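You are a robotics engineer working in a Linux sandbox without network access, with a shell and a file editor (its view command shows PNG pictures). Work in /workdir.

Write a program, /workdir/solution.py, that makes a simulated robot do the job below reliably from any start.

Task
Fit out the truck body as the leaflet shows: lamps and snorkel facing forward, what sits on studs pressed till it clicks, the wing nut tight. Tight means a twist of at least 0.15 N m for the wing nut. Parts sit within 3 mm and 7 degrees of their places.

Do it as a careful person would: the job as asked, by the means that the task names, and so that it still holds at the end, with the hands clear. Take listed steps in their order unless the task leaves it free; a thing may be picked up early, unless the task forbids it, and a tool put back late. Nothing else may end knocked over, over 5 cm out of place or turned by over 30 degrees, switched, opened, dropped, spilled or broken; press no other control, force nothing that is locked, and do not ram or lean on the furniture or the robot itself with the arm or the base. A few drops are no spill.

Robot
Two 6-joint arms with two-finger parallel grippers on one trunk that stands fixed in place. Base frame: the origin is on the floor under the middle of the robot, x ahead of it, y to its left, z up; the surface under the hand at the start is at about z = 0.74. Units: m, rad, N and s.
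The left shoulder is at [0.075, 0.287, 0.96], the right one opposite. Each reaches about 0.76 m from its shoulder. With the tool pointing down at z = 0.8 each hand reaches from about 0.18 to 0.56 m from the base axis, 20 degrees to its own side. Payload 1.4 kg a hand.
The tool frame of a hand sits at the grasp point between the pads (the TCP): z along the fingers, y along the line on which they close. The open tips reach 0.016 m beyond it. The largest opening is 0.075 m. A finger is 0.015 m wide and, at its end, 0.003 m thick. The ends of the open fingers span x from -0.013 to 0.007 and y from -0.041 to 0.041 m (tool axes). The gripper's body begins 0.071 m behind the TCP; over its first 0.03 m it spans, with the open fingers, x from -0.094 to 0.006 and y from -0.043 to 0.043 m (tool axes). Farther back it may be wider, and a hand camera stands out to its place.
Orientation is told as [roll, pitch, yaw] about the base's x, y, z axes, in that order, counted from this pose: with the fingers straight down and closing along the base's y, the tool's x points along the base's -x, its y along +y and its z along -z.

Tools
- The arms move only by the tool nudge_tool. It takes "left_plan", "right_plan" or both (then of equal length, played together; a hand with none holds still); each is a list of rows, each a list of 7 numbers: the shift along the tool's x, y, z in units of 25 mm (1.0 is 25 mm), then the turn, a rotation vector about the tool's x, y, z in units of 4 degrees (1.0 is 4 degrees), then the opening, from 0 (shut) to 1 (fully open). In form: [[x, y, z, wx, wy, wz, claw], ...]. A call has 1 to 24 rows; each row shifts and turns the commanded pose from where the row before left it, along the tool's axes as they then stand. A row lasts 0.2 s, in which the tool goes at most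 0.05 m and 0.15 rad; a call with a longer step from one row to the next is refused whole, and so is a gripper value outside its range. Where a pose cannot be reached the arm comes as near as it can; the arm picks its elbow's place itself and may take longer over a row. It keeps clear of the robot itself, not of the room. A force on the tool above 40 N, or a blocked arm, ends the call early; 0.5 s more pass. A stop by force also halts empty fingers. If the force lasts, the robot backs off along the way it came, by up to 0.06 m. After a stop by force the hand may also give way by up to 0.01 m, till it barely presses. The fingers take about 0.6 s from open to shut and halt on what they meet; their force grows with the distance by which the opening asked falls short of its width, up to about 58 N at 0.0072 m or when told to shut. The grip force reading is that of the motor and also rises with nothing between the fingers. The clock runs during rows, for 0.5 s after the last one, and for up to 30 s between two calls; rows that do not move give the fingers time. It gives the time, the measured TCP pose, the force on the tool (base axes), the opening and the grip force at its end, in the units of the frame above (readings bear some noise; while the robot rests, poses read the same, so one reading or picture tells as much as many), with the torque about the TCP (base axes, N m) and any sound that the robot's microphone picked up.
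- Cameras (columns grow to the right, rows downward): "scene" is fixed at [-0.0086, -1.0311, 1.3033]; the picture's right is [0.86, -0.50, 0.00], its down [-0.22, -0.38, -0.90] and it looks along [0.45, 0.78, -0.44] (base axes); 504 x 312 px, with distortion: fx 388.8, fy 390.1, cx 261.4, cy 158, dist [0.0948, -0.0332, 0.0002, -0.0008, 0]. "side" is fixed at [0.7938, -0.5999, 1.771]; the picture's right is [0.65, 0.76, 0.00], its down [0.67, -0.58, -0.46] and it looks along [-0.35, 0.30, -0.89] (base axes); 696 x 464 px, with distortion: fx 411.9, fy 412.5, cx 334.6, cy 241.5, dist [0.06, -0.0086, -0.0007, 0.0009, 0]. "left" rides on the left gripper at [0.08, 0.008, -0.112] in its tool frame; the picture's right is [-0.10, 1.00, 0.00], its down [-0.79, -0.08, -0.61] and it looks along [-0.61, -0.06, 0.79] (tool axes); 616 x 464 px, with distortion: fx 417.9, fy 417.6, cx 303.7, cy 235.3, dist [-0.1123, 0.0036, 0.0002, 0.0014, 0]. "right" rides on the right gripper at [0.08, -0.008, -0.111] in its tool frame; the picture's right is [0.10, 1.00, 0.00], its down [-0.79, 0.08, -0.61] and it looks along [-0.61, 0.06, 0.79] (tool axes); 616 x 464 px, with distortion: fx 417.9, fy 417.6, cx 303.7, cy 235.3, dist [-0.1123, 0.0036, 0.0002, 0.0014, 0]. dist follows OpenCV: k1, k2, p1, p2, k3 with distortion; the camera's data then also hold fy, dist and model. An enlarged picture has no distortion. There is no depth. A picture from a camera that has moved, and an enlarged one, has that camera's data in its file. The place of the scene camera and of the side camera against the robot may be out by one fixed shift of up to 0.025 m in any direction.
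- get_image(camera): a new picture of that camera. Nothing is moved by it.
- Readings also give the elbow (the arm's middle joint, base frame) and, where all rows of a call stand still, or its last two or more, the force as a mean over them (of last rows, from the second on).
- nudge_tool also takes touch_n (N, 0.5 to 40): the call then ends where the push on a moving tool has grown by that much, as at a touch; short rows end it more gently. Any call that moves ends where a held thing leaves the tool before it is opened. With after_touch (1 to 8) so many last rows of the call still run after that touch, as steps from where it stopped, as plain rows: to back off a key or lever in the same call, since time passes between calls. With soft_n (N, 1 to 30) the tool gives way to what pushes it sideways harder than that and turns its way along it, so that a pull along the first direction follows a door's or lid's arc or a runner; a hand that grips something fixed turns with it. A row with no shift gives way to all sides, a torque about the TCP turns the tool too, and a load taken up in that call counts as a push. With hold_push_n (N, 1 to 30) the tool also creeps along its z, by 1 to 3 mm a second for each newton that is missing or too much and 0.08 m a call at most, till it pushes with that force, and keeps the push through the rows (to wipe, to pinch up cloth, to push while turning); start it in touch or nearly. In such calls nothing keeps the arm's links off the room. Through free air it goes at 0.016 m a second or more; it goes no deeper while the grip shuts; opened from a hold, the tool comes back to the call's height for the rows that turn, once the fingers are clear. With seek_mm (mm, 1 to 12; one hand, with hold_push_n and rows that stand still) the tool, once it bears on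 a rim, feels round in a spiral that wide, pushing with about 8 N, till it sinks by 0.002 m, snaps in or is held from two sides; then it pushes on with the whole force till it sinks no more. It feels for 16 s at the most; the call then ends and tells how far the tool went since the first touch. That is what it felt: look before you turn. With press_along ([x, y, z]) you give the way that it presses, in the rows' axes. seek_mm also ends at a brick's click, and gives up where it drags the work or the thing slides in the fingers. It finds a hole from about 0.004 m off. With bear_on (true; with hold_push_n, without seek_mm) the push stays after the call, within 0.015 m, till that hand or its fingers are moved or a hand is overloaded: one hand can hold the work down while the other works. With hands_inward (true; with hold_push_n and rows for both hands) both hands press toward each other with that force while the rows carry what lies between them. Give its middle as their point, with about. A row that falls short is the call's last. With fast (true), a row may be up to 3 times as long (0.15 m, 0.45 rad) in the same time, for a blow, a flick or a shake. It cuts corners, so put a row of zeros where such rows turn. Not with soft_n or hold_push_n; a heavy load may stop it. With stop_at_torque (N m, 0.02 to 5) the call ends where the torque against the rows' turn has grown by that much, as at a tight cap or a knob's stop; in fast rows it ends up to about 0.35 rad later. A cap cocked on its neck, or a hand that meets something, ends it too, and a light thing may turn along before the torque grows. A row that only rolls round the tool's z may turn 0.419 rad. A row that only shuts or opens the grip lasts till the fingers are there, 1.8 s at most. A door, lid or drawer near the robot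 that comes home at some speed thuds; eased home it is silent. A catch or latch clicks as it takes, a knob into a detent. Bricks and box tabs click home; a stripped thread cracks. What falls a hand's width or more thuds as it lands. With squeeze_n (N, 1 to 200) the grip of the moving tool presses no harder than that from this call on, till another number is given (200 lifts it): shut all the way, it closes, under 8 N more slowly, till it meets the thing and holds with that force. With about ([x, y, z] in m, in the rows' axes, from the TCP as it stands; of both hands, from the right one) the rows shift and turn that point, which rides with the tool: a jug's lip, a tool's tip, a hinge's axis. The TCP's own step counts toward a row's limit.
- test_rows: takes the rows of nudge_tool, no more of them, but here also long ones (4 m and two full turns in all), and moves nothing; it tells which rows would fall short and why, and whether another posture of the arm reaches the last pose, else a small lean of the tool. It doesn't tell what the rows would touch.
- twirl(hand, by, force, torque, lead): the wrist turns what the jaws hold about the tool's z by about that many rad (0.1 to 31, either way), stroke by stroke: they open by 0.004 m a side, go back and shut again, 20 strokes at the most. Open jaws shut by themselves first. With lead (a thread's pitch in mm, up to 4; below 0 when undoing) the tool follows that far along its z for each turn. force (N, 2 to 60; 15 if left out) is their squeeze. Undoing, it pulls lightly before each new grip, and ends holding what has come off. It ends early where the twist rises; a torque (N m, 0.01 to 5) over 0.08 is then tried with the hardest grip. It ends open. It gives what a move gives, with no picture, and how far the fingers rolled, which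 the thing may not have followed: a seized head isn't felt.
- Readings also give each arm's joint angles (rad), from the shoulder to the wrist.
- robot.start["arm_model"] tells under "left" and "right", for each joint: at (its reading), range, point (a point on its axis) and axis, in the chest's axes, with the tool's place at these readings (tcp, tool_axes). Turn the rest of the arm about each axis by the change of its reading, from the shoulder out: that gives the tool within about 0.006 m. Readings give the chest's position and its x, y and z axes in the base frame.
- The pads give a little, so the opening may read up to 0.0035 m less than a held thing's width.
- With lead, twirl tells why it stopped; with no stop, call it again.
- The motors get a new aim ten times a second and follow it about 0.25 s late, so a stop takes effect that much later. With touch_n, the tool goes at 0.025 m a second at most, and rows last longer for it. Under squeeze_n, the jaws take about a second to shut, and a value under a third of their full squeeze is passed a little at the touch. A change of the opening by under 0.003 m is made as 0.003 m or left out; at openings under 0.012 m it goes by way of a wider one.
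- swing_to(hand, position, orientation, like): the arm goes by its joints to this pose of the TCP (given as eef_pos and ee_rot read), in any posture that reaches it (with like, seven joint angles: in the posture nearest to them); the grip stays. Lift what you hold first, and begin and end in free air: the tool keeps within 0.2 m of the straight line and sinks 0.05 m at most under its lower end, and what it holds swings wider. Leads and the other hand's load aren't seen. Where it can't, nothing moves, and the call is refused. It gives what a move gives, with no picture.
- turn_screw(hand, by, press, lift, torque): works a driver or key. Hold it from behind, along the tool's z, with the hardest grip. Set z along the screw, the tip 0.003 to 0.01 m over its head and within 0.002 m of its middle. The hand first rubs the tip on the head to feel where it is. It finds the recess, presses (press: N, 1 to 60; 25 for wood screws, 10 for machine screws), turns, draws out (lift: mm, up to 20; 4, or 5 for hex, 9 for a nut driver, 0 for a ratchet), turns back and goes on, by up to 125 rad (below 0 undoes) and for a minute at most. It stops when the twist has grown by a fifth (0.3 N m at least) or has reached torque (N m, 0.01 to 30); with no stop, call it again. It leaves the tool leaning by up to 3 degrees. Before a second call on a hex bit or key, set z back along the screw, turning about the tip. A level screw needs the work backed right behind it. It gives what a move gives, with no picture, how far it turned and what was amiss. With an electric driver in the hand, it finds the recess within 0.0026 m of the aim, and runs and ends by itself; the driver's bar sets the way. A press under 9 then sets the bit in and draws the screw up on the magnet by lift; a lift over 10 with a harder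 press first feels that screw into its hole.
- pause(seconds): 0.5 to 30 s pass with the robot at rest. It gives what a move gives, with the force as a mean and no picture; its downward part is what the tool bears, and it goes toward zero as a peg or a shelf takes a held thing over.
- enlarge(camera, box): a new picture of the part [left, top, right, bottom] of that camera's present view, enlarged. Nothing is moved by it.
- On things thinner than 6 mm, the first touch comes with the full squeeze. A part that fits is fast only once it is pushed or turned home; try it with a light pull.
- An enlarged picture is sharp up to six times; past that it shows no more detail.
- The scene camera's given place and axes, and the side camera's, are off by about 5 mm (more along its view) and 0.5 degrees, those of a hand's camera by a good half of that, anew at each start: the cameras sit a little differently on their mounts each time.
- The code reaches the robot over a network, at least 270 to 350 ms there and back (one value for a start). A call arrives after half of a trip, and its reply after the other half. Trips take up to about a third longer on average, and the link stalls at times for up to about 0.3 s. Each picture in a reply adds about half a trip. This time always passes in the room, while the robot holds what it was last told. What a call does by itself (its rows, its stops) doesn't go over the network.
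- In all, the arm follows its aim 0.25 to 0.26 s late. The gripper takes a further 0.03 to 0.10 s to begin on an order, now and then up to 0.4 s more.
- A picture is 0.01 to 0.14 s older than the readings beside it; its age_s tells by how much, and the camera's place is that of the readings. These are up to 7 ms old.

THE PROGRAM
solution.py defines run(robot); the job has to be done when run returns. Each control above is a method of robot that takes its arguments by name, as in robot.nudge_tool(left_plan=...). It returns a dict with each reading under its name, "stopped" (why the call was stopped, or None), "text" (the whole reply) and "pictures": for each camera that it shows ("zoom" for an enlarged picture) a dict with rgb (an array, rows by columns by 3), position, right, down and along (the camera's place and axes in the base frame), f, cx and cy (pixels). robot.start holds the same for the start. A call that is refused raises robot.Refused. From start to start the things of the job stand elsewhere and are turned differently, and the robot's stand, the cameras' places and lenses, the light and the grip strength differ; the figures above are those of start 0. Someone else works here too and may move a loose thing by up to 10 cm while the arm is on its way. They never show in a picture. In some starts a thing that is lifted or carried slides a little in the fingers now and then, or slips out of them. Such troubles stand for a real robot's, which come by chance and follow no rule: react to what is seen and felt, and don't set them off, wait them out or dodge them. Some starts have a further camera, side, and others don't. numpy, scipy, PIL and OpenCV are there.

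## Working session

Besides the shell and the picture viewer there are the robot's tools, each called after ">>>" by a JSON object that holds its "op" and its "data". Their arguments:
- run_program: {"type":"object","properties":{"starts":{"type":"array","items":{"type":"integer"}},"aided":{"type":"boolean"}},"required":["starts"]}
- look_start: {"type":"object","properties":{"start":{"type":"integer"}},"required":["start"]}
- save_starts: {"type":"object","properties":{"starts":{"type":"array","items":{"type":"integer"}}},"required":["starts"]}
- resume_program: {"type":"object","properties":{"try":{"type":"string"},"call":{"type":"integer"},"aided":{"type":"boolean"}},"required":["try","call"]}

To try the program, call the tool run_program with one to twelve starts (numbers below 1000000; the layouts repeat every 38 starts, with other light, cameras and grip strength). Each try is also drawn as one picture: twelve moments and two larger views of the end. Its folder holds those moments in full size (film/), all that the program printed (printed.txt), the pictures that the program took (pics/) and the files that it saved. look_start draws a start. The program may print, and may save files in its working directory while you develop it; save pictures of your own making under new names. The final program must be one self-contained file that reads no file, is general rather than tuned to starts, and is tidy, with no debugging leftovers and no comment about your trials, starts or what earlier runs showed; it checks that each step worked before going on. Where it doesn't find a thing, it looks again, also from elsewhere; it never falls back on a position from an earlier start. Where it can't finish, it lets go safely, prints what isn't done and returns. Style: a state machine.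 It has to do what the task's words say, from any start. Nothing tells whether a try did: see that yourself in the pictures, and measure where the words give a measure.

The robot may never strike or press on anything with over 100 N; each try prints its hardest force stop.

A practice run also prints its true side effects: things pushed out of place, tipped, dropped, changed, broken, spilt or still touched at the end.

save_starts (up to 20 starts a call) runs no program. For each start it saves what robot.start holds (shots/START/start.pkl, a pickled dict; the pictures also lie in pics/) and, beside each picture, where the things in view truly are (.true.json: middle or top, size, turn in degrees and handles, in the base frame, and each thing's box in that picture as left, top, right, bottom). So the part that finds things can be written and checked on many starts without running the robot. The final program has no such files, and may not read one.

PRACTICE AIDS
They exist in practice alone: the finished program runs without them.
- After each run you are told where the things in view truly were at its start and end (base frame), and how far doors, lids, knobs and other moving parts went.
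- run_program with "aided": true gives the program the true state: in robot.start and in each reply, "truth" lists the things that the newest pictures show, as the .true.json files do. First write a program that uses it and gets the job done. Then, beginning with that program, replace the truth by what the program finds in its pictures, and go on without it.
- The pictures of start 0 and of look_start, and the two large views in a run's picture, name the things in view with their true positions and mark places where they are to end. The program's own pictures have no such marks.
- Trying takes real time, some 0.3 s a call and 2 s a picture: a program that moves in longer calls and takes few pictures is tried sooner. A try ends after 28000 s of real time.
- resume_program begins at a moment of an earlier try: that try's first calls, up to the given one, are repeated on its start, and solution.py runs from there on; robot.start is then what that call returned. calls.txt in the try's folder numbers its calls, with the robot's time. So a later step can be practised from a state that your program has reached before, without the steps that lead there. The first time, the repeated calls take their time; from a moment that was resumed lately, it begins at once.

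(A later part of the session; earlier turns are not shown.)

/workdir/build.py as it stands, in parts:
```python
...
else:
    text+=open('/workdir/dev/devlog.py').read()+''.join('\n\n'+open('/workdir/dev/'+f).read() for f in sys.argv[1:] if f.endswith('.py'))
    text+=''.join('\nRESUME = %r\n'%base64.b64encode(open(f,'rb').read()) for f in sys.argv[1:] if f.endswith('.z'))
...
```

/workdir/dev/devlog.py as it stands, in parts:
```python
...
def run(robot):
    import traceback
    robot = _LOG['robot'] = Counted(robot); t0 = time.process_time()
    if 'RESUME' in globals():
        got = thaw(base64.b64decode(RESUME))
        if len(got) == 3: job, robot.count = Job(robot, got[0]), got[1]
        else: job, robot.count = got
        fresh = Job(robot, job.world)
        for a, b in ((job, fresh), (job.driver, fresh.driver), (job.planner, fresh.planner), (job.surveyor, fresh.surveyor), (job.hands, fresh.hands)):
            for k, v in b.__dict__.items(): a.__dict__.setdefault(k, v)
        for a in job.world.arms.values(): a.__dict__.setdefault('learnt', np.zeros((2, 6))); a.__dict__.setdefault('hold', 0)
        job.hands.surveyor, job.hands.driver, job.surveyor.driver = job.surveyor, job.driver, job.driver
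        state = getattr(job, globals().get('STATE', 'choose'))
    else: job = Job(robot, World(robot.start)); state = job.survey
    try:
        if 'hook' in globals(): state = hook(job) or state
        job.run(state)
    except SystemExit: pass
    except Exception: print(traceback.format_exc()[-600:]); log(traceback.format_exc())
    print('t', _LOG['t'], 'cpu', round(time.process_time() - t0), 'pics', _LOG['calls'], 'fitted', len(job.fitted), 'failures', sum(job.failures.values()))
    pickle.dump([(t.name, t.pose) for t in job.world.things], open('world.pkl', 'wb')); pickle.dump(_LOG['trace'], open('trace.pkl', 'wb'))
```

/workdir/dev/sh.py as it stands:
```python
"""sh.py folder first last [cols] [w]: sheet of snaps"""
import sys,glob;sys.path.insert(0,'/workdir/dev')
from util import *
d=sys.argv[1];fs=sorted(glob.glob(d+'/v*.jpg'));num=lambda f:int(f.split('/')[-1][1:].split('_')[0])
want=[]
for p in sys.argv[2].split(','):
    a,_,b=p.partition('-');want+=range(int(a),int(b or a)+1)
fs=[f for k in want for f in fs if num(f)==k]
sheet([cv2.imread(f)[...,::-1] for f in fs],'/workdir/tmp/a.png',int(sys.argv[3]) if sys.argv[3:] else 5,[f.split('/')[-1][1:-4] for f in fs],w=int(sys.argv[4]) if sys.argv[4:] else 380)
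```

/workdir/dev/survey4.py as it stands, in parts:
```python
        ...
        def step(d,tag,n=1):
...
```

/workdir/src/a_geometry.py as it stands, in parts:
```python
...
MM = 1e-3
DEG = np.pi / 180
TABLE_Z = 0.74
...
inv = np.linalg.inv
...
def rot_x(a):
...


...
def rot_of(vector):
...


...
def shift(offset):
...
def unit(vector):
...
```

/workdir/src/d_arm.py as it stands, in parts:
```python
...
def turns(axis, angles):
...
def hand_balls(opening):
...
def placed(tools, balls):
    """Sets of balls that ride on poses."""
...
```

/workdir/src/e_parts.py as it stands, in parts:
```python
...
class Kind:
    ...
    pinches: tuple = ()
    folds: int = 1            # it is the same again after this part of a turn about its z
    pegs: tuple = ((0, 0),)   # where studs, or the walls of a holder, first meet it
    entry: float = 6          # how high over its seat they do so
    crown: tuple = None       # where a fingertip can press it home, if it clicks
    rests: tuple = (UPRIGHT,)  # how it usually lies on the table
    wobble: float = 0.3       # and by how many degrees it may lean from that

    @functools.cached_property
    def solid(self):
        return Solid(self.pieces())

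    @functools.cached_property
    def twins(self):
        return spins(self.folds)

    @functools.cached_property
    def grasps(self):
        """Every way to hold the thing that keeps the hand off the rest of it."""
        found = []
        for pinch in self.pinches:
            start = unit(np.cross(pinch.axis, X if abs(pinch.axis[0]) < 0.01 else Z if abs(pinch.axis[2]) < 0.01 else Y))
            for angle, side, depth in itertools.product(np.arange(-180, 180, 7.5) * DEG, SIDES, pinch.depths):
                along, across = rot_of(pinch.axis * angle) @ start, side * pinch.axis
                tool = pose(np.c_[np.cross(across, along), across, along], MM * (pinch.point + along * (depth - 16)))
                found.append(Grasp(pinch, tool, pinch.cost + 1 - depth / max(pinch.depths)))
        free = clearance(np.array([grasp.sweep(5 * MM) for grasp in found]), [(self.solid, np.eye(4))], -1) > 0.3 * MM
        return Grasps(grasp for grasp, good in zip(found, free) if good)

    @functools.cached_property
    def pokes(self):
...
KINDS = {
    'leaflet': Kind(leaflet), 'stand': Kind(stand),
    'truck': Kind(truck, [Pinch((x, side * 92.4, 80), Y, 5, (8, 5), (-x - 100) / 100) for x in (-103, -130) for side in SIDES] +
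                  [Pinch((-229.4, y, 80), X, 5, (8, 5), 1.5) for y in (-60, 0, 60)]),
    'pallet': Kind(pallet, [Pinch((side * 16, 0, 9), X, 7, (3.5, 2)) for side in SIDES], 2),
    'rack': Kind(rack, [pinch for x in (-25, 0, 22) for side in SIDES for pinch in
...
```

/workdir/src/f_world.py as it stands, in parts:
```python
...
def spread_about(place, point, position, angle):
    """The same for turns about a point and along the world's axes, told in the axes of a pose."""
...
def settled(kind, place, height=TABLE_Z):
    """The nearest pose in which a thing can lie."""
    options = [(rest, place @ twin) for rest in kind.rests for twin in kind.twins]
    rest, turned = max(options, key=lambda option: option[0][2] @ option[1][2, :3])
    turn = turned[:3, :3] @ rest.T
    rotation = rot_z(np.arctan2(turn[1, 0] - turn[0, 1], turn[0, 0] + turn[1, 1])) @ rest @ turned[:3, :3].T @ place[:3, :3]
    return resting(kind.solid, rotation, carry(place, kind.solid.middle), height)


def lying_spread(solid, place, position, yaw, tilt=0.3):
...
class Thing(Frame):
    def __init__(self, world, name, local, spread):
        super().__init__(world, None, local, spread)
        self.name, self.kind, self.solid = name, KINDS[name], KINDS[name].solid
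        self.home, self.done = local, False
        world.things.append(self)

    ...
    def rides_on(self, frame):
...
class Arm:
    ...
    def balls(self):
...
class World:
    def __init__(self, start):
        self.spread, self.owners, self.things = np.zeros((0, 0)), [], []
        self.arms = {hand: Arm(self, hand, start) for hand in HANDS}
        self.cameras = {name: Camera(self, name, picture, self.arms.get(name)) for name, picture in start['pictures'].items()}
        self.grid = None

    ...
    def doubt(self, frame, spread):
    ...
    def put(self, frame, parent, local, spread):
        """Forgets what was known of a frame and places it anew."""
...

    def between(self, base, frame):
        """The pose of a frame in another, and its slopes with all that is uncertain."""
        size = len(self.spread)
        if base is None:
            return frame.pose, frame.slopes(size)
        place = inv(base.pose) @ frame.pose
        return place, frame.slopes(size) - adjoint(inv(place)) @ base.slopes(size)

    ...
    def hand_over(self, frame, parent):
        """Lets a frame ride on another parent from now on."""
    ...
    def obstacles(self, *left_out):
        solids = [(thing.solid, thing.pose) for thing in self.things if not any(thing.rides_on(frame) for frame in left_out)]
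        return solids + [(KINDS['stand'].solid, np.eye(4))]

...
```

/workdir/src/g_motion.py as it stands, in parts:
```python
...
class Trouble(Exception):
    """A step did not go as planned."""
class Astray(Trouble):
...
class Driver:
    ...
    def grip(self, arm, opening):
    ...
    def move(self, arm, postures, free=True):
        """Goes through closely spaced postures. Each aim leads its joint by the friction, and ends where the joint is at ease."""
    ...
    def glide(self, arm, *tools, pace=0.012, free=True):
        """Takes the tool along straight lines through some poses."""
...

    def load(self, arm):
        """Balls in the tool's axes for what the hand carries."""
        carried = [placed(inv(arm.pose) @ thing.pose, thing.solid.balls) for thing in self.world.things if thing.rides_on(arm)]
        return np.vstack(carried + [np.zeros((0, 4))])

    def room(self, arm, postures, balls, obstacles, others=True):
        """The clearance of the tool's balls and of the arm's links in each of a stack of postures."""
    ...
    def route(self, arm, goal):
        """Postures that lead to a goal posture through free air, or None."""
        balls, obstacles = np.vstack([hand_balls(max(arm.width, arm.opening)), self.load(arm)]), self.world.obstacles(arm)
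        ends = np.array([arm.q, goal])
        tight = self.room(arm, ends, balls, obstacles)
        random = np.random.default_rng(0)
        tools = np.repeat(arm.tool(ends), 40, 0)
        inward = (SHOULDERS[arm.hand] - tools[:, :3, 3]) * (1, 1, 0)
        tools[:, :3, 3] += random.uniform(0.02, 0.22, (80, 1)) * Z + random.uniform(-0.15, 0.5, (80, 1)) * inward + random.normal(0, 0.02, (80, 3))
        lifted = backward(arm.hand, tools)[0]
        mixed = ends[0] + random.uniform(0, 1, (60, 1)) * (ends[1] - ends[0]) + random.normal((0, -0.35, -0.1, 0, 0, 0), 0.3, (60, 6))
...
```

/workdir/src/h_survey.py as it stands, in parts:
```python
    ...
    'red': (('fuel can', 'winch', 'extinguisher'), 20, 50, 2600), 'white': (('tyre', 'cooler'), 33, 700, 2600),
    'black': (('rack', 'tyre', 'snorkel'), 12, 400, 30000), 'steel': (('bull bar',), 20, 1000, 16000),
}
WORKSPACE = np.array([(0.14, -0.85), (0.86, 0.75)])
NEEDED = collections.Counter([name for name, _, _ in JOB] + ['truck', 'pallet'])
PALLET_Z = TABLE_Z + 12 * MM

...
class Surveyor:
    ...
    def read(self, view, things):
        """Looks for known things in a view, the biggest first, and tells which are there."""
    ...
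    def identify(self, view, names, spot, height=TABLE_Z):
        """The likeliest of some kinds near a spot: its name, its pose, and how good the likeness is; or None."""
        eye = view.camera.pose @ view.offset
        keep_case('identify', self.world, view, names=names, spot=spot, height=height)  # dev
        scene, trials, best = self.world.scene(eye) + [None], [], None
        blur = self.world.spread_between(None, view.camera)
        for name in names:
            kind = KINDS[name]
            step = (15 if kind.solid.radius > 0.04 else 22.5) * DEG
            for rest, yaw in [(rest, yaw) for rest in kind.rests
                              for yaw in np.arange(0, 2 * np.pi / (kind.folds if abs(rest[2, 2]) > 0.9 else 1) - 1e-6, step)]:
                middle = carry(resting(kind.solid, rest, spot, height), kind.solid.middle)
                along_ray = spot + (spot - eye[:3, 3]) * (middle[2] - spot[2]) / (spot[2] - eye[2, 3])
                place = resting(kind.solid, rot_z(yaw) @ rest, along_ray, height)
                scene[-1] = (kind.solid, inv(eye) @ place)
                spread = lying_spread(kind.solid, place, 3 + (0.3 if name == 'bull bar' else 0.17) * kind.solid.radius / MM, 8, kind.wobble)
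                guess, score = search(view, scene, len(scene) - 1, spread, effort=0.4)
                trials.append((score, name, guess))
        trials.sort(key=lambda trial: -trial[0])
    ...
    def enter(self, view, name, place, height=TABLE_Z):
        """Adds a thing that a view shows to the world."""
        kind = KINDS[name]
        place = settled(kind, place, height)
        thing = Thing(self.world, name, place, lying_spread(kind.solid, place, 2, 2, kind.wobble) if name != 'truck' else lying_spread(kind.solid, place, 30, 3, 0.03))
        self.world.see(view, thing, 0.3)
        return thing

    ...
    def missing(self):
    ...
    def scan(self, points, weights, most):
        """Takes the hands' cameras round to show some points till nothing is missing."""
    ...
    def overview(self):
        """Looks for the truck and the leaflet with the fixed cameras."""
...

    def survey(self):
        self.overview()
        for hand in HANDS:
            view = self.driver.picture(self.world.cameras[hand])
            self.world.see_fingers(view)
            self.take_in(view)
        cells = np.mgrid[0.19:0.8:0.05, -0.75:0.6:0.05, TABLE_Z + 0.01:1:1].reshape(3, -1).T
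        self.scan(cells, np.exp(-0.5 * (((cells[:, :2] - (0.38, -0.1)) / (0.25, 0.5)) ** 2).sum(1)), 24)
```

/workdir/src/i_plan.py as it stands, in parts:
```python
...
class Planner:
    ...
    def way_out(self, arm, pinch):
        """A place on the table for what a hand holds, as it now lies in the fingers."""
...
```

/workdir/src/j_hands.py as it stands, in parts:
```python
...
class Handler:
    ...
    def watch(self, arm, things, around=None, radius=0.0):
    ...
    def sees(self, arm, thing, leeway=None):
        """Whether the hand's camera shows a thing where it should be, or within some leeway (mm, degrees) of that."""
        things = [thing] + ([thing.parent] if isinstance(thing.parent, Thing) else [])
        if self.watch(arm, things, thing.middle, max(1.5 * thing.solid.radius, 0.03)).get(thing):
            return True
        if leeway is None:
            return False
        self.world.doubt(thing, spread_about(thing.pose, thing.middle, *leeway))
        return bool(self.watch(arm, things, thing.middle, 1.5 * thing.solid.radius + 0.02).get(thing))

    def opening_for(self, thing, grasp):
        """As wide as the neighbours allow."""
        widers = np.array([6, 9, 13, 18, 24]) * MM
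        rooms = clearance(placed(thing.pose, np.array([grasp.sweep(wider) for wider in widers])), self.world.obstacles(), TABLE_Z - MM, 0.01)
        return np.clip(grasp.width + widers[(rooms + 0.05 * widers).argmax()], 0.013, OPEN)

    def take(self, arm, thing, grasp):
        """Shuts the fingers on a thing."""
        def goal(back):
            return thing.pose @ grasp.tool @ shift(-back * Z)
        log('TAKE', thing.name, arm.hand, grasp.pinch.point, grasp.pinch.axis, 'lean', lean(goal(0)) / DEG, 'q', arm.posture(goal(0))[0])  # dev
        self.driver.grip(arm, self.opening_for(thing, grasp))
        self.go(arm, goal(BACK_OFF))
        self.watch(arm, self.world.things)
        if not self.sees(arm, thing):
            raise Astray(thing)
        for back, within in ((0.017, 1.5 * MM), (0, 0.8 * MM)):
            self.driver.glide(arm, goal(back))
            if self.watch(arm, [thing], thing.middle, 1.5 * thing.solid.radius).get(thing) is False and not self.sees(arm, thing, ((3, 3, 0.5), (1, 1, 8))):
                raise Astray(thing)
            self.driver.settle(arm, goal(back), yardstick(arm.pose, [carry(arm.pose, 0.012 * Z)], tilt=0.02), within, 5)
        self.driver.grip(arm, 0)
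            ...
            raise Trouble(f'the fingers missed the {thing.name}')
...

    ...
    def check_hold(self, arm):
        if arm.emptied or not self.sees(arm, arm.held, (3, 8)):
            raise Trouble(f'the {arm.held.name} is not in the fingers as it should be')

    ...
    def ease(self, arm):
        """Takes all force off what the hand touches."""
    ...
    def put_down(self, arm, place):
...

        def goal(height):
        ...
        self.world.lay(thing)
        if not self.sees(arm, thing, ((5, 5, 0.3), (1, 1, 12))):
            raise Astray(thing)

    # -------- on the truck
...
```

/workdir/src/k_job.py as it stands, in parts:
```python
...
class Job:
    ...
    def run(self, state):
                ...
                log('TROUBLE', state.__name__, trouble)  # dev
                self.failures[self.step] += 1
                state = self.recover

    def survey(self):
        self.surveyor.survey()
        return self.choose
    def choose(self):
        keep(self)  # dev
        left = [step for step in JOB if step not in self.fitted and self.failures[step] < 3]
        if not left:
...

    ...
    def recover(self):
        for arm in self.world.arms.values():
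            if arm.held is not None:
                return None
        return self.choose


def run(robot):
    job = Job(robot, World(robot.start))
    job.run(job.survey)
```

```bash
cd /workdir; export OMP_NUM_THREADS=1
python - <<'E'
def sub(f,a,b,n=1):
    s=open(f).read(); assert s.count(a)>=1,(f,a); open(f,'w').write(s.replace(a,b) if n==0 else s.replace(a,b,n))
sub('src/e_parts.py','''    @functools.cached_property
    def grasps(self):''','''    @functools.cached_property
    def lies(self):
        """Every way in which it can come to rest, also after a fall."""
        found, corners = list(self.rests), self.solid.corners - self.solid.balls[:, :3].mean(0)
        ups = -ConvexHull(corners).equations[:, :3]
        tipped = turns(2, np.arange(8) * np.pi / 4) @ rot_x(10 * DEG) @ Z
        for up in ups[(ups @ corners.T).min(1).argsort()[::-1]]:
            lie = rot_of(unit(np.cross(up, Z) + 1e-9 * X) * np.arccos(np.clip(up[2], -1, 1)))
            steady = (tipped @ lie @ corners.T).min(1).max() < (corners @ up).min() + 0.1 * MM
            if steady and (self.twins[:, :3, :3] @ up @ np.array(found)[:, 2].T).max() < np.cos(25 * DEG):
                found.append(lie)
        return found

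    @functools.cached_property
    def grasps(self):''')
sub('src/f_world.py','for rest in kind.rests for twin','for rest in kind.lies for twin')
sub('src/f_world.py','self.spread, self.owners, self.things = np.zeros((0, 0)), [], []','self.spread, self.owners, self.things, self.lost = np.zeros((0, 0)), [], [], []')
sub('src/f_world.py','''    def between(self, base, frame):''','''    def lose(self, thing):
        """Leaves a thing, and what rides on it, out of account till it is found again."""
        self.hand_over(thing, None)
        self.lost += [one for one in self.things if one.rides_on(thing)]
        self.things = [one for one in self.things if one not in self.lost]

    def admit(self, name, place, spread):
        """A thing that has been found, for the first time or again."""
        known = [thing for thing in self.lost if thing.name == name and thing.parent is None]
        if not known:
            return Thing(self, name, place, spread)
        self.put(known[0], None, place, spread)
        self.things += [one for one in self.lost if one.rides_on(known[0])]
        self.lost = [one for one in self.lost if one not in self.things]
        return known[0]

    def between(self, base, frame):''')
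sub('src/f_world.py','''        solids = [(thing.solid, thing.pose) for thing in self.things if not any(thing.rides_on(frame) for frame in left_out)]
''','''        things = self.things + [thing for thing in self.lost if thing.name == 'truck' or thing.parent is not None]
        solids = [(thing.solid, thing.pose) for thing in things if not any(thing.rides_on(frame) for frame in left_out)]
''')
sub('src/f_world.py',"self.home, self.done = local, False","self.home = local")
# survey
sub('src/h_survey.py',"""'steel': (('bull bar',), 20, 1000, 16000),
""","""'steel': (('bull bar',), 20, 1000, 16000),
    'wood': (('pallet',), 8, 2500, 7000),
""")
sub('src/h_survey.py','''            for rest, yaw in [(rest, yaw) for rest in kind.rests
''','''            fallen = any(thing.name == name for thing in self.world.lost) and name != 'truck'
            for rest, yaw in [(rest, yaw) for rest in (kind.lies if fallen else kind.rests)
''')
sub('src/h_survey.py',"thing = Thing(self.world, name, place, lying_spread(kind.solid, place, 2, 2, kind.wobble) if","thing = self.world.admit(name, place, lying_spread(kind.solid, place, 2, 2, kind.wobble) if")
sub('src/h_survey.py','''    def survey(self):''','''    def search(self):
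        """Looks for what is missing, first of all round the places where things were lost."""
        self.random = np.random.default_rng(self.random.integers(1000))
        if 'truck' in self.missing():
            self.overview()
        places = np.reshape([thing.middle for thing in self.world.lost], (-1, 3))
        self.scan(CELLS, 0.15 + 3 * np.exp(-0.5 * (cdist(CELLS[:, :2], places[:, :2]) / 0.08) ** 2).sum(1), 12)

    def survey(self):''')
sub('src/h_survey.py','''        cells = np.mgrid[0.19:0.8:0.05, -0.75:0.6:0.05, TABLE_Z + 0.01:1:1].reshape(3, -1).T
        self.scan(cells, np.exp(-0.5 * (((cells[:, :2]''','''        self.scan(CELLS, np.exp(-0.5 * (((CELLS[:, :2]''')
sub('src/h_survey.py','''PALLET_Z =''','''CELLS = np.mgrid[0.19:0.8:0.05, -0.75:0.6:0.05, TABLE_Z + 0.01:1:1].reshape(3, -1).T
PALLET_Z =''')
sub('src/h_survey.py','''        self.random = np.random.default_rng(self.random.integers(1000))
''','')
# hands
sub('src/j_hands.py','''        """Whether the hand's camera shows a thing where it should be, or within some leeway (mm, degrees) of that."""
        things = [thing] + ([thing.parent] if isinstance(thing.parent, Thing) else [])
        if self.watch(arm, things, thing.middle, max(1.5 * thing.solid.radius, 0.03)).get(thing):
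            return True
        if leeway is None:
            return False
        self.world.doubt(thing, spread_about(thing.pose, thing.middle, *leeway))
        return bool(self.watch(arm, things, thing.middle, 1.5 * thing.solid.radius + 0.02).get(thing))
''','''        """Whether the hand's camera shows a thing where it should be, or within some leeway (mm, degrees). None if it is hidden."""
        things = [thing] + ([thing.parent] if isinstance(thing.parent, Thing) else [])
        seen = self.watch(arm, things, thing.middle, max(1.5 * thing.solid.radius, 0.03)).get(thing)
        if seen is False and leeway is not None:
            self.world.doubt(thing, spread_about(thing.pose, thing.middle, *leeway))
            seen = self.watch(arm, things, thing.middle, 1.5 * thing.solid.radius + 0.02).get(thing)
        return seen
''')
sub('src/j_hands.py','''        if not self.sees(arm, thing):
            raise Astray(thing)
        for back, within in ((0.017, 1.5 * MM), (0, 0.8 * MM)):
            self.driver.glide(arm, goal(back))
            if self.watch(arm, [thing], thing.middle, 1.5 * thing.solid.radius).get(thing) is False and not self.sees(arm, thing, ((3, 3, 0.5), (1, 1, 8))):
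                raise Astray(thing)
''','''        self.confirm(arm, thing)
        for back, within in ((0.017, 1.5 * MM), (0, 0.8 * MM)):
            self.driver.glide(arm, goal(back))
            self.confirm(arm, thing)
''')
sub('src/j_hands.py','''    def opening_for(''','''    def confirm(self, arm, thing, leeway=((3, 3, 0.5), (1, 1, 8))):
        if self.sees(arm, thing, leeway) is False:
            raise Astray(thing)

    def opening_for(''')
sub('src/j_hands.py',"if arm.emptied or not self.sees(arm, arm.held, (3, 8)):","if arm.emptied or self.sees(arm, arm.held, (3, 8)) is False:")
sub('src/j_hands.py','''        self.watch(arm, self.world.things)
        self.check_hold(arm)
        self.driver.glide(arm, goal(0.005))''','''        self.watch(arm, self.world.things)
        self.sees(arm, thing, (4, 12))
        if arm.emptied:
            raise Trouble(f'the {thing.name} has slipped out of the fingers')
        self.driver.glide(arm, goal(0.005))''')
sub('src/j_hands.py','''        if not self.sees(arm, thing, ((5, 5, 0.3), (1, 1, 12))):
            raise Astray(thing)
''','''        self.confirm(arm, thing, ((5, 5, 0.3), (1, 1, 12)))

    def retreat(self, arm):
        """Gets a hand out into free air. What has slipped from it is lost."""
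        if arm.held is not None and arm.emptied:
            self.world.lose(arm.held)
            arm.held = None
        if self.driver.room(arm, arm.q[None], self.driver.bulk(arm), self.world.obstacles(arm), False)[0] < 0.01:
            self.ease(arm)
            if arm.held is None and arm.opening == 0:
                self.driver.grip(arm, max(arm.width + 8 * MM, 0.013))
            ways = [shift(0.025 * Z) @ arm.pose, arm.pose @ shift(-0.03 * Z)]
            self.driver.glide(arm, ways[arm.held is None], free=False)
''')
sub('src/g_motion.py','''    def load(self, arm):
        """Balls in the tool's axes for what the hand carries."""
        carried = [placed(inv(arm.pose) @ thing.pose, thing.solid.balls) for thing in self.world.things if thing.rides_on(arm)]
        return np.vstack(carried + [np.zeros((0, 4))])
''','''    def bulk(self, arm):
        """Balls in the tool's axes for the hand and for what it carries."""
        carried = [placed(inv(arm.pose) @ thing.pose, thing.solid.balls) for thing in self.world.things if thing.rides_on(arm)]
        return np.vstack([hand_balls(max(arm.width, arm.opening))] + carried)
''')
sub('src/g_motion.py',"np.vstack([hand_balls(max(arm.width, arm.opening)), self.load(arm)]), self","self.bulk(arm), self")
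sub('src/k_job.py','''                self.failures[self.step] += 1
                state = self.recover
''','''                self.failures[self.step] += 1
                if isinstance(trouble, Astray):
                    self.world.lose(trouble.thing)
                state = self.recover if self.failures[self.step] < 8 else None
''')
sub('src/k_job.py','''        for arm in self.world.arms.values():
            if arm.held is not None:
                return None
        return self.choose
''','''        for arm in self.world.arms.values():
            self.hands.retreat(arm)
            if arm.held is not None:
                self.hands.put_down(arm, self.planner.way_out(arm, self.move.grasp.pinch))
        return self.search

    def search(self):
        if self.surveyor.missing():
            self.surveyor.search()
        return self.choose
''')
sub('src/k_job.py',"self.failures[step] < 3]","self.failures[step] < 3 and step.name != 'nut']")
sub('dev/devlog.py',"(job.hands, fresh.hands)):","(job.hands, fresh.hands), (job.world, World(robot.start))):")
E
cat > dev/t11.py <<'E'
from lib import *
for n,k in KINDS.items():
    if n not in('truck','leaflet','stand'): t0=time.time();print(n,[l[2].round(2).tolist() for l in k.lies],round(time.time()-t0,1))
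E
cd dev; python t11.py; cd ..; python build.py
```

```text
pallet [[0.0, 0.0, 1.0], [0.0, 0.0, -1.0], [0.0, -1.0, 0.0]] 0.1
rack [[0.0, 0.0, 1.0], [0.0, 0.0, -1.0], [-0.05, -1.0, 0.0], [-0.05, 1.0, -0.01]] 0.3
lamp [[1.0, 0.0, 0.0], [0.0, 0.0, 1.0], [-1.0, 0.0, 0.0], [0.0, 0.98, 0.19], [0.4, 0.92, 0.0], [0.0, -0.98, 0.19], [0.4, -0.92, 0.0], [-0.54, 0.84, 0.1], [-0.54, -0.84, 0.1]] 0.0
board [[0.0, 0.0, 1.0], [0.0, 0.0, -1.0], [0.0, 1.0, 0.0], [1.0, 0.0, 0.0]] 0.0
case [[0.0, 0.0, 1.0], [0.0, 0.0, -1.0], [0.0, 1.0, 0.06], [1.0, 0.0, 0.0]] 0.1
snorkel [[0.0, 1.0, -0.05], [0.0, -1.0, -0.05], [0.0, 0.0, 1.0], [-1.0, 0.0, 0.01], [1.0, 0.0, -0.07]] 0.0
winch [[-1.0, 0.0, -0.05], [0.0, 0.0, 1.0], [0.0, 0.0, -1.0], [-0.0, -1.0, -0.01]] 0.1
bull bar [[-0.99, 0.0, -0.1], [0.0, 0.0, 1.0], [-0.0, -1.0, -0.07]] 0.2
water can [[0.0, 0.0, 1.0], [-1.0, 0.0, 0.0], [0.0, -1.0, 0.0], [0.0, 0.0, -1.0]] 0.0
fuel can [[0.0, 0.0, 1.0], [-1.0, 0.0, 0.0], [0.0, -1.0, 0.0], [0.0, 0.0, -1.0]] 0.0
cooler [[0.0, 0.0, 1.0], [-1.0, 0.0, 0.01], [0.0, 0.0, -1.0], [0.0, 1.0, 0.02]] 0.2
extinguisher [[0.0, 0.0, 1.0], [-0.26, 0.97, 0.0], [0.0, 0.0, -1.0]] 0.1
tyre [[0.0, 0.0, 1.0], [0.0, 0.0, -1.0], [0.77, 0.63, 0.0]] 0.4
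nut [[-1.0, 0.0, -0.09], [0.0, 0.0, 1.0], [0.84, 0.0, -0.55], [0.17, 0.65, 0.74], [0.0, 0.0, -1.0]] 0.0
2607 lines
```

>>> {"op": "run_program", "data": {"starts": [2,19]}}

```text
start 2: the program ran to its end; ended at 2083 s after 837 calls; force stops 2, the hardest at 40 N; side effects: roof case is still touched; picture: runs/032_start2/film.png
truly, at the start (base frame, m): truck body middle [0.411, -0.044, 0.818], turned -89.0 degrees; fuel can middle [0.55, 0.079, 0.763], turned -67.0 degrees; water can middle [0.576, 0.246, 0.763], turned 121.0 degrees; model extinguisher middle [0.23, 0.434, 0.763], turned -117.0 degrees; spare tyre middle [0.509, 0.364, 0.757], turned 22.0 degrees; roof rack middle [0.55, -0.423, 0.756], turned -121.0 degrees; spot lamp middle [0.39, -0.375, 0.747], turned -137.0 degrees; spot lamp middle [0.253, -0.127, 0.747], turned 36.0 degrees; spot lamp middle [0.367, -0.329, 0.747], turned 18.0 degrees; spot lamp middle [0.602, -0.217, 0.747], turned 121.0 degrees; recovery board middle [0.21, 0.04, 0.756], turned -72.0 degrees; recovery board middle [0.258, 0.056, 0.756], turned -72.0 degrees; cargo case middle [0.245, -0.198, 0.754], turned -2.0 degrees; snorkel middle [0.25, -0.491, 0.748], turned 116.0 degrees; winch middle [0.295, -0.367, 0.751], turned 128.0 degrees; bull bar middle [0.408, -0.527, 0.778], turned 9.0 degrees
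truly, at the end (base frame, m): truck body middle [0.411, -0.044, 0.818], turned -89.0 degrees; fuel can middle [0.55, 0.079, 0.763], turned -67.0 degrees; water can middle [0.576, 0.246, 0.763], turned 121.0 degrees; model extinguisher middle [0.23, 0.434, 0.763], turned -117.0 degrees; spare tyre middle [0.509, 0.364, 0.757], turned 22.0 degrees; roof rack middle [0.393, -0.118, 0.875], turned -89.0 degrees; spot lamp middle [0.238, -0.429, 0.747], turned -26.0 degrees; spot lamp middle [0.253, -0.127, 0.747], turned 36.0 degrees; spot lamp middle [0.451, -0.17, 0.848], turned -87.0 degrees; spot lamp middle [0.602, -0.217, 0.747], turned 121.0 degrees; recovery board middle [0.21, 0.04, 0.756], turned -72.0 degrees; recovery board middle [0.258, 0.056, 0.756], turned -72.0 degrees; cargo case middle [0.269, -0.22, 0.78], turned -15.0 degrees; snorkel middle [0.25, -0.491, 0.748], turned 116.0 degrees; winch middle [0.295, -0.367, 0.751], turned 128.0 degrees; bull bar middle [0.408, -0.527, 0.778], turned 9.0 degrees
t 2083.1 cpu 366 pics 264 fitted 1 failures 26

start 19: the program ran to its end; ended at 1309 s after 521 calls; force stops 1, the hardest at 40 N; side effects: spot lamp on the floor; sand board is still touched; picture: runs/032_start19/film.png
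truly, at the start (base frame, m): truck body middle [0.415, -0.045, 0.818], turned -91.0 degrees; fuel can middle [0.226, 0.231, 0.763], turned 135.0 degrees; water can middle [0.38, 0.421, 0.763], turned -165.0 degrees; model extinguisher middle [0.278, -0.101, 0.763], turned 120.0 degrees; spare tyre middle [0.538, 0.336, 0.757], turned -104.0 degrees; roof rack middle [0.47, -0.429, 0.756], turned 125.0 degrees; spot lamp middle [0.216, -0.197, 0.747], turned -153.0 degrees; spot lamp middle [0.219, -0.094, 0.747], turned -69.0 degrees; spot lamp middle [0.242, -0.297, 0.747], turned 118.0 degrees; spot lamp middle [0.264, -0.209, 0.747], turned -89.0 degrees; recovery board middle [0.209, 0.122, 0.756], turned -81.0 degrees; recovery board middle [0.258, 0.129, 0.756], turned -81.0 degrees; cargo case middle [0.241, -0.016, 0.754], turned 119.0 degrees; snorkel middle [0.254, -0.429, 0.748], turned 150.0 degrees; winch middle [0.585, -0.227, 0.751], turned 150.0 degrees; bull bar middle [0.275, -0.552, 0.748], turned -102.0 degrees
truly, at the end (base frame, m): truck body middle [0.415, -0.045, 0.818], turned -91.0 degrees; fuel can middle [0.226, 0.231, 0.763], turned 135.0 degrees; water can middle [0.38, 0.421, 0.763], turned -165.0 degrees; spare tyre middle [0.538, 0.336, 0.757], turned -104.0 degrees; roof rack middle [0.213, -0.182, 0.764], turned -98.0 degrees; spot lamp middle [-0.053, -0.163, 0.053], turned 33.0 degrees; spot lamp middle [0.259, -0.249, 0.781], turned -97.0 degrees; spot lamp middle [0.255, -0.214, 0.747], turned -109.0 degrees; recovery board middle [0.209, 0.122, 0.756], turned -81.0 degrees; recovery board middle [0.493, 0.015, 0.913], turned -89.0 degrees; cargo case middle [0.241, -0.016, 0.754], turned 119.0 degrees; snorkel middle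 [0.256, -0.426, 0.748], turned 153.0 degrees; winch middle [0.585, -0.227, 0.751], turned 150.0 degrees; bull bar middle [0.275, -0.552, 0.748], turned -102.0 degrees; cool box middle [0.358, 0.322, 0.758], turned 16.0 degrees; wing nut middle [0.256, 0.345, 0.747], turned -94.0 degrees
t 1309.3 cpu 407 pics 221 fitted 1 failures 20
```

```bash
cd /workdir; for s in 2 19; do echo == $s; grep -nE "TROUBLE|PLAN|TAKE|FIT|ENTERED|LEFT|POKE|PUT|!!|keep|press|shut" runs/032_start$s/log.txt | cut -c1-170 | head -48; done
```

```text
== 2
235: 213.4 == keep 67 0 
236: 213.4 PLAN rack direct 0.26 best 0.26 further 0.00 take 0.00 final 0.20 1
237: 213.4 TAKE rack right (0, -77.1, 27.9) [0 1 0] lean 7.30 q [-0.14 0.89 1.36 0.90 1.46 -1.17]
259: 245.5   shut 4.80 of 5.40 52.90 [0.45 -0.26 0.28 0.46 0.83 -0.18]
264: 247.7 FIT rack right lean 7.16 q [0.80 0.53 1.38 1.20 1.49 -0.80]
292: 270.6 ENTERED rack 0
297: 275.9 LEFT rack True False [1.47 -2.48 3.05 -0.23 -2.25 0.30]
298: 275.9 POKE rack right lean 8.42
313: 292.4   press 24.00 F [-1.80 -2.20 22.90] clicks 0
314: 293.9   press 32.40 F [-1.20 -1.80 31] clicks 0
315: 295.0   !! nudge_tool stopped in row 1 (right hand): the arm was blocked (hand on something outside); the commanded pose is now the measured one ['stopped in row 1 (
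320: 298.5 LEFT rack True False [1.19 -1.70 1.38 0.21 -1.02 0.38]
321: 298.5 TROUBLE check the rack did not click
322: 298.5 == keep 110 0 
323: 298.5 PLAN rack direct 0.50 best 0.50 further 0.00 take 0.19 final 0.20 1
324: 298.5 TAKE rack right (0, -77.1, 27.9) [0 1 0] lean 6.52 q [0.81 0.53 1.36 1.22 1.48 -0.81]
352: 320.0   shut 5.00 of 5.40 52.90 [-0.35 0.12 0.32 0.15 0.49 0.97]
357: 322.2 FIT rack right lean 6.89 q [0.80 0.53 1.36 1.22 1.48 -0.80]
384: 335.2 ENTERED rack 0
389: 340.6 LEFT rack True False [1.42 -1.54 2.53 -0.13 -2.08 0.30]
390: 340.6 POKE rack right lean 8.58
405: 356.6   press 24.00 F [-0.60 -0.80 24.80] clicks 0
406: 358.3   press 32.40 F [0.50 1.30 32.20] clicks 0
411: 363.4 LEFT rack True False [1.16 -0.93 1.33 0.21 -0.98 0.41]
412: 363.4 TROUBLE check the rack did not click
413: 363.4 == keep 149 0 
414: 363.4 PLAN rack direct 0.50 best 0.50 further 0.00 take 0.19 final 0.20 1
415: 363.4 TAKE rack right (0, -77.1, 27.9) [0 1 0] lean 6.55 q [0.80 0.53 1.36 1.22 1.48 -0.81]
443: 384.4   shut 4.80 of 5.40 53.10 [0.19 -0.24 0.81 -0.25 -0.20 0.11]
448: 386.6 FIT rack right lean 7.56 q [0.80 0.53 1.37 1.21 1.46 -0.81]
476: 400.4 ENTERED rack 0
481: 405.7 LEFT rack True False [1.58 -1.46 3.17 -0.29 -2.49 0.23]
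482: 405.7 POKE rack right lean 8.21
496: 420.4   press 24.00 F [-0.90 -1.50 24] clicks 0
497: 422.4   !! nudge_tool stopped in row 4 (right hand): the arm was blocked (hand on something outside); the commanded pose is now the measured one ['stopped in row 4 (
498: 422.4   press 32.40 F [-1.80 -0.40 3.60] clicks 0
503: 427.5 LEFT rack True False [1.02 -0.79 1.34 0.32 -0.98 0.15]
504: 427.5 TROUBLE check the rack did not click
505: 433.7 == keep 190 0 
506: 433.7 PLAN lamp direct 2.39 best 2.39 further 0.00 take 0.00 final 0.38 1
507: 433.7 TAKE lamp right (2.5, 0, 18.6) [0 0.97 0.26] lean 44.91 q [-0.30 0.36 2.67 -0.46 1.07 -0.62]
527: 462.5   shut 18.40 of 20.00 53.30 [-0.21 -0.18 0.29 0.52 0.08 0.76]
531: 464.7 FIT lamp right lean 45.11 q [0.14 0.50 1.74 0.61 0.85 1.72]
548: 485.3   press 24.00 F [-0.50 -0.30 24.90] clicks 0
549: 487.4   !! nudge_tool stopped in row 4 (right hand): the arm was blocked; the commanded pose is now the measured one ['stopped in row 4 (right hand): the arm was blo
550: 487.4   press 32.40 F [-0.60 0.30 1.30] clicks 0
588: 523.1   !! nudge_tool stopped in row 7 (right hand): the force on the tool passed its limit at 40 N (the readings are from after the stop); the commanded pose is now
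589: 523.1   press 24.00 F [-0.70 -1.10 1.60] clicks 1
== 19
208: 198.2 == keep 58 0 
209: 198.2 PLAN rack direct 0.21 best 0.21 further 0.00 take 0.00 final 0.18 1
210: 198.2 TAKE rack right (0, -77.1, 27.9) [0 1 0] lean 6.35 q [-0.22 1.05 1.06 0.92 1.63 0.70]
231: 231.7   shut 5.00 of 5.40 49.70 [0.66 -0.38 1.27 0.07 0.05 -0.12]
236: 234.0 FIT rack right lean 7.30 q [0.82 0.49 1.44 1.08 1.47 -0.75]
266: 257.4 ENTERED rack 0
271: 262.5 LEFT rack True False [0.87 -0.57 2.71 -0.04 -2.42 0.19]
272: 262.5 POKE rack right lean 8.45
290: 279.1   press 24.00 F [-2.80 -2.80 24.50] clicks 0
291: 281.0   !! nudge_tool stopped in row 4 (right hand): the arm was blocked (hand on something outside); the commanded pose is now the measured one ['stopped in row 4 (
292: 281.0   press 32.40 F [0.10 0.30 6.20] clicks 0
297: 286.1 LEFT rack True False [1.53 -0.07 1.09 0.17 -0.78 0.40]
298: 286.1 TROUBLE check the rack did not click
299: 286.1 == keep 103 0 
300: 286.1 PLAN rack direct 0.40 best 0.40 further 0.00 take 0.17 final 0.18 1
301: 286.1 TAKE rack right (0, -77.1, 27.9) [0 1 0] lean 6.74 q [0.84 0.49 1.43 1.09 1.48 -0.74]
329: 306.0   shut 5.00 of 5.40 50.20 [-0.06 -0.31 -0.41 -0.04 -0.10 0.03]
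334: 308.2 FIT rack right lean 8.36 q [0.83 0.47 1.45 1.07 1.46 -0.74]
364: 322.5 ENTERED rack 0
369: 327.6 LEFT rack True False [0.30 -0.57 3.18 -0.35 -2.40 0.54]
370: 327.6 POKE rack right lean 8.20
388: 344.0   press 24.00 F [-2.90 -1.80 23.40] clicks 0
389: 345.6   press 32.40 F [-0.20 -0.10 30.70] clicks 0
394: 351.0 LEFT rack True False [-0.24 0.03 1.10 0.34 -0.98 0.46]
395: 351.0 TROUBLE check the rack did not click
396: 351.0 == keep 142 0 
397: 351.0 PLAN rack direct 0.40 best 0.40 further 0.00 take 0.17 final 0.18 1
398: 351.0 TAKE rack right (0, -77.1, 27.9) [0 1 0] lean 6.53 q [0.84 0.49 1.42 1.09 1.49 -0.74]
428: 371.4   shut 5.00 of 5.40 49.90 [0.63 -0.61 -0.35 -0.19 -0.19 0.27]
433: 373.6 FIT rack right lean 8.55 q [0.83 0.47 1.45 1.06 1.46 -0.75]
464: 389.7 ENTERED rack 0
469: 395.1 LEFT rack True False [0.93 -0.70 2.88 -0.22 -2.35 0.65]
470: 395.1 POKE rack right lean 8.33
487: 410.0   press 24.00 F [-1.30 -1.70 23.30] clicks 0
488: 411.7   press 32.40 F [0 -1.40 30.50] clicks 0
493: 416.8 LEFT rack True False [0.70 -0.20 1.02 0.23 -1.00 0.68]
494: 416.8 TROUBLE check the rack did not click
495: 416.8 == keep 181 0 
496: 416.8 PLAN lamp direct 2.59 best 2.59 further 0.00 take 0.00 final 0.33 1
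497: 416.8 TAKE lamp right (2.5, 0, 18.6) [0 0.97 0.26] lean 37.19 q [-0.42 0.78 2.10 0.81 1.27 0.39]
518: 449.7   shut 18.50 of 20.00 50.10 [1.05 -0.76 -3.00 0.11 -0.39 0.62]
522: 452.0 FIT lamp right lean 54.73 q [0.25 0.29 1.86 0.39 0.73 -1.22]
548: 479.5   !! nudge_tool None ['heard: snap']
549: 479.5   press 24.00 F [-0.10 -4 10.10] clicks 1
550: 483.2 ENTERED lamp 0
554: 488.5 LEFT lamp True True [22.75 -6.80 -42.54 -6.86 -5.83 -3.33]
555: 488.5 == keep 217 1 
556: 488.5 PLAN lamp direct 3.40 best 3.40 further 0.00 take 0.00 final 0.23 211
```

```bash
cd /workdir; sed -n '258,321p' runs/032_start2/log.txt | cut -c1-200; sed -n '522,556p' runs/032_start19/log.txt | cut -c1-200
```

```text
 243.9   settled 2 0.79
 245.5   shut 4.80 of 5.40 52.90 [0.45 -0.26 0.28 0.46 0.83 -0.18]
 247.7    grid right 0.83 1593.94 1.49
 247.7    see right rack wide 0.71 364.72 2.82 [0.33 -0.53 0.36 -0.34 -0.45 0.00]
 247.7    -> v058_247_right.jpg
 247.7   in hand [-0.57 0.18 -1.00 -0.61 -0.42 0.13] [0.53 0.27 0.51 0.20 0.19 0.23]
 247.7 FIT rack right lean 7.16 q [0.80 0.53 1.38 1.20 1.49 -0.80]
 257.7    grid right 0.90 715.01 1.17
 257.7    see right truck  0.66 193.56 0.11 [0.03 -0.01 -0.10 -0.02 0.01 -0.02]
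 257.7    see right rack  0.73 267.51 2.21 [-0.01 -0.40 -0.19 -0.43 0.18 0.13]
 257.7    see right board  0.79 348.14 12.05 [-0.34 0.68 0.27 0.66 -0.41 0.20]
 257.7    see right board  0.86 420.15 3.74 [-0.13 -0.41 0.00 0.06 0.12 0.06]
 257.7    see right pallet  0.52 149.48 5.30 [-1.31 0.43 0.01 0.03 -0.00 0.10]
 257.7    see right tyre  0.66 634.26 19.62 [1.18 -0.37 1.00 -0.24 0.19 -0.31]
 257.7    -> v059_257_right.jpg
 257.7    grid right 0.89 992.10 1.14
 257.7    see right rack  0.71 359.22 2.58 [-0.23 -0.04 -0.16 -0.00 -0.14 -0.03]
 257.7    -> v060_257_right.jpg
 257.7   hover 8.84 [0.82 -2.81 45.32 -0.41 -0.29 -0.15] [0.27 0.22 0.43 0.13 0.13 0.09]
 261.9    grid right 0.88 1061.52 0.13
 261.9    see right truck  0.83 337.57 5.32 [-0.48 0.03 0.61 0.04 0.01 0.05]
 261.9    see right rack  0.72 340.13 5.10 [-0.20 -0.12 -0.23 -0.09 -0.14 0.01]
 261.9    -> v061_261_right.jpg
 261.9   hover 2.39 [0.78 -1.99 7.51 -0.28 -0.25 0.10] [0.29 0.19 0.38 0.11 0.12 0.08]
 264.3     trim 2.39 [0 0 -5 -4 4 0] [1 -1 1 -1 2 -0]
 265.9     trim 2.23 [0 0 -4 -4 3 0] [0 0 -0 -4 1 -0]
 267.6     trim 1.14 [0 0 -3 -1 3 2] [0 -0 -0 -0 4 0]
 267.6   settled 3 0.83
 267.6    grid right 0.87 995.61 1.76
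 267.6    see right truck  0.83 343.06 7.25 [-0.44 -0.08 0.44 0.05 0.05 0.10]
 267.6    see right rack  0.67 343.27 2.79 [-0.07 -0.01 -0.21 -0.09 -0.07 -0.01]
 267.6    -> v062_267_right.jpg
 267.6   hover 1.02 [0.70 0.01 8.32 0.19 -0.37 0.07] [0.24 0.17 0.31 0.09 0.10 0.07]
 270.6   landed [0.84 -2.72 1.20 -0.89 -0.78 0.12] F [-0.20 -1.30 1.10]
 270.6 ENTERED rack 0
 275.9    grid right 0.90 1071.71 0.42
 275.9    see right truck  0.80 531.64 5.85 [-0.08 -0.11 0.71 0.00 0.03 0.05]
 275.9    see right rack wide 0.74 502.24 2.63 [0.48 -0.09 1.65 0.56 -1.48 0.19]
 275.9    -> v063_275_right.jpg
 275.9 LEFT rack True False [1.47 -2.48 3.05 -0.23 -2.25 0.30]
 275.9 POKE rack right lean 8.42
 282.2    grid right 0.89 1042.17 0.51
 282.2    see right truck  0.78 826.91 20.02 [-0.27 -0.69 0.85 0.14 -0.12 -0.18]
 282.2    see right rack  0.73 572.23 44.53 [-0.44 1.04 -1.58 0.18 1.01 0.18]
 282.2    see right board  0.70 61.45 2.66 [-0.30 0.02 -0.25 -0.01 -0.12 0.09]
 282.2    see right tyre  0.74 142.57 8.41 [-0.14 0.27 0.75 0.09 0.05 -0.40]
 282.2    see right cooler  0.80 71.00 0.66 [-0.06 -0.06 -0.18 0.08 0.03 -0.05]
 282.2    see right lamp  0.72 126.32 4.96 [-0.13 -0.39 0.04 0.64 -0.22 -0.27]
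 282.2    -> v064_282_right.jpg
 285.5    grid right 0.88 1200.03 1.97
 285.5    see right truck  0.77 772.75 14.63 [-0.27 -0.32 0.83 0.04 -0.13 -0.08]
 285.5    see right rack  0.73 658.54 44.77 [-0.41 0.89 -1.51 0.46 0.98 0.06]
 285.5    -> v065_285_right.jpg
 288.1     trim 1.04 [0 6 0 0 0 16] [1 7 -0 1 -0 15]
 288.1   settled 1 0.42
 292.4   press 24.00 F [-1.80 -2.20 22.90] clicks 0
 293.9   press 32.40 F [-1.20 -1.80 31] clicks 0
 295.0   !! nudge_tool stopped in row 1 (right hand): the arm was blocked (hand on something outside); the commanded pose is now the measured one ['stopped in row 1 (right hand): the arm was blocked (
 298.5    grid right 0.88 1294.32 1.39
 298.5    see right truck  0.76 885.96 11.58 [-0.31 -0.22 0.71 0.03 -0.14 -0.07]
 298.5    see right rack wide 0.77 645.85 4.53 [-0.46 0.81 -1.64 0.44 1.23 0.04]
 298.5    -> v066_298_right.jpg
 298.5 LEFT rack True False [1.19 -1.70 1.38 0.21 -1.02 0.38]
 298.5 TROUBLE check the rack did not click
 452.0 FIT lamp right lean 54.73 q [0.25 0.29 1.86 0.39 0.73 -1.22]
 464.1    grid right 0.00 0.00 0
 464.1    see right truck wide 0.76 152.72 1.00 [-0.41 1.48 0.60 0.20 0.04 0.04]
 464.1    see right leaflet  0.15 267.78 7.00 [-1.16 0.72 -1.41 -0.21 0.02 0.25]
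 464.1    see right rack  0.57 961.04 21.53 [-2.75 -0.26 -0.54 -0.18 -0.44 0.02]
 464.1    see right lamp  0.71 139.72 8.44 [-0.49 -1.09 0.17 -0.21 0.43 -0.37]
 464.1    see right tyre  0.64 368.84 3.48 [0.10 0.51 1.15 0.05 0.18 0.23]
 464.1    -> v094_464_right.jpg
 464.1    see right lamp  0.74 153.76 1.72 [-0.04 -0.23 0.12 -0.16 -0.54 -0.03]
 464.1    -> v095_464_right.jpg
 464.1   hover 7.60 [2.95 1.43 45.61 0.91 0.75 -0.09] [0.59 0.23 0.25 0.39 0.87 0.59]
 468.2    see right truck wide 0.78 132.09 5.16 [-0.26 0.11 0.70 -0.10 -0.02 0.31]
 468.2    see right rack  0.58 574.58 13.73 [0.12 -0.32 0.14 -0.53 -0.03 -0.08]
 468.2    see right lamp  0.64 128.41 5.71 [0.11 -0.46 -0.16 -0.18 -0.07 0.10]
 468.2    -> v096_468_right.jpg
 468.2   hover 4.61 [-1.02 4.28 5.08 0.83 0.12 -0.16] [0.56 0.19 0.21 0.35 0.78 0.52]
 470.8     trim 4.61 [0 -15 0 22 0 5] [0 -19 -1 13 1 5]
 472.4     trim 2.04 [0 5 -0 10 0 -3] [0 13 -0 6 0 -6]
 474.1     trim 1.37 [0 -9 0 0 3 24] [-2 -5 -0 -0 2 16]
 474.1   settled 3 0.75
 474.1    see right truck wide 0.82 124.78 1.38 [-0.26 0.17 0.40 0.11 0.02 0.02]
 474.1    see right rack  0.60 660.92 5.68 [0.13 -0.37 0.22 -0.18 -0.00 -0.16]
 474.1    see right lamp  0.68 136.60 0.79 [0.15 -0.12 0.05 0.01 -0.37 0.01]
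 474.1    -> v097_474_right.jpg
 474.1   hover 1.03 [-0.27 1.04 7.56 -0.13 -0.20 -0.58] [0.52 0.18 0.19 0.31 0.71 0.46]
 477.2   landed [-0.08 -0.81 -3.66 -1.63 -0.63 -0.54] F [-1.50 -0.10 3]
 479.5   !! nudge_tool None ['heard: snap']
 479.5   press 24.00 F [-0.10 -4 10.10] clicks 1
 483.2 ENTERED lamp 0
 488.5    see right rack wide 0.23 145.87 0.61 [-0.02 0.30 -0.05 -0.19 -0.00 -0.03]
 488.5    see right lamp wide 0.49 121.03 0.05 [0.05 -0.05 -0.12 0.07 -0.16 0.29]
 488.5    -> v098_488_right.jpg
 488.5 LEFT lamp True True [22.75 -6.80 -42.54 -6.86 -5.83 -3.33]
 488.5 == keep 217 1 
 488.5 PLAN lamp direct 3.40 best 3.40 further 0.00 take 0.00 final 0.23 211
```

```bash
cd /workdir; rm -f tmp/a.png; python dev/sh.py runs/032_start2 59,61-66,58 4 480
```

```text
(no output)
```

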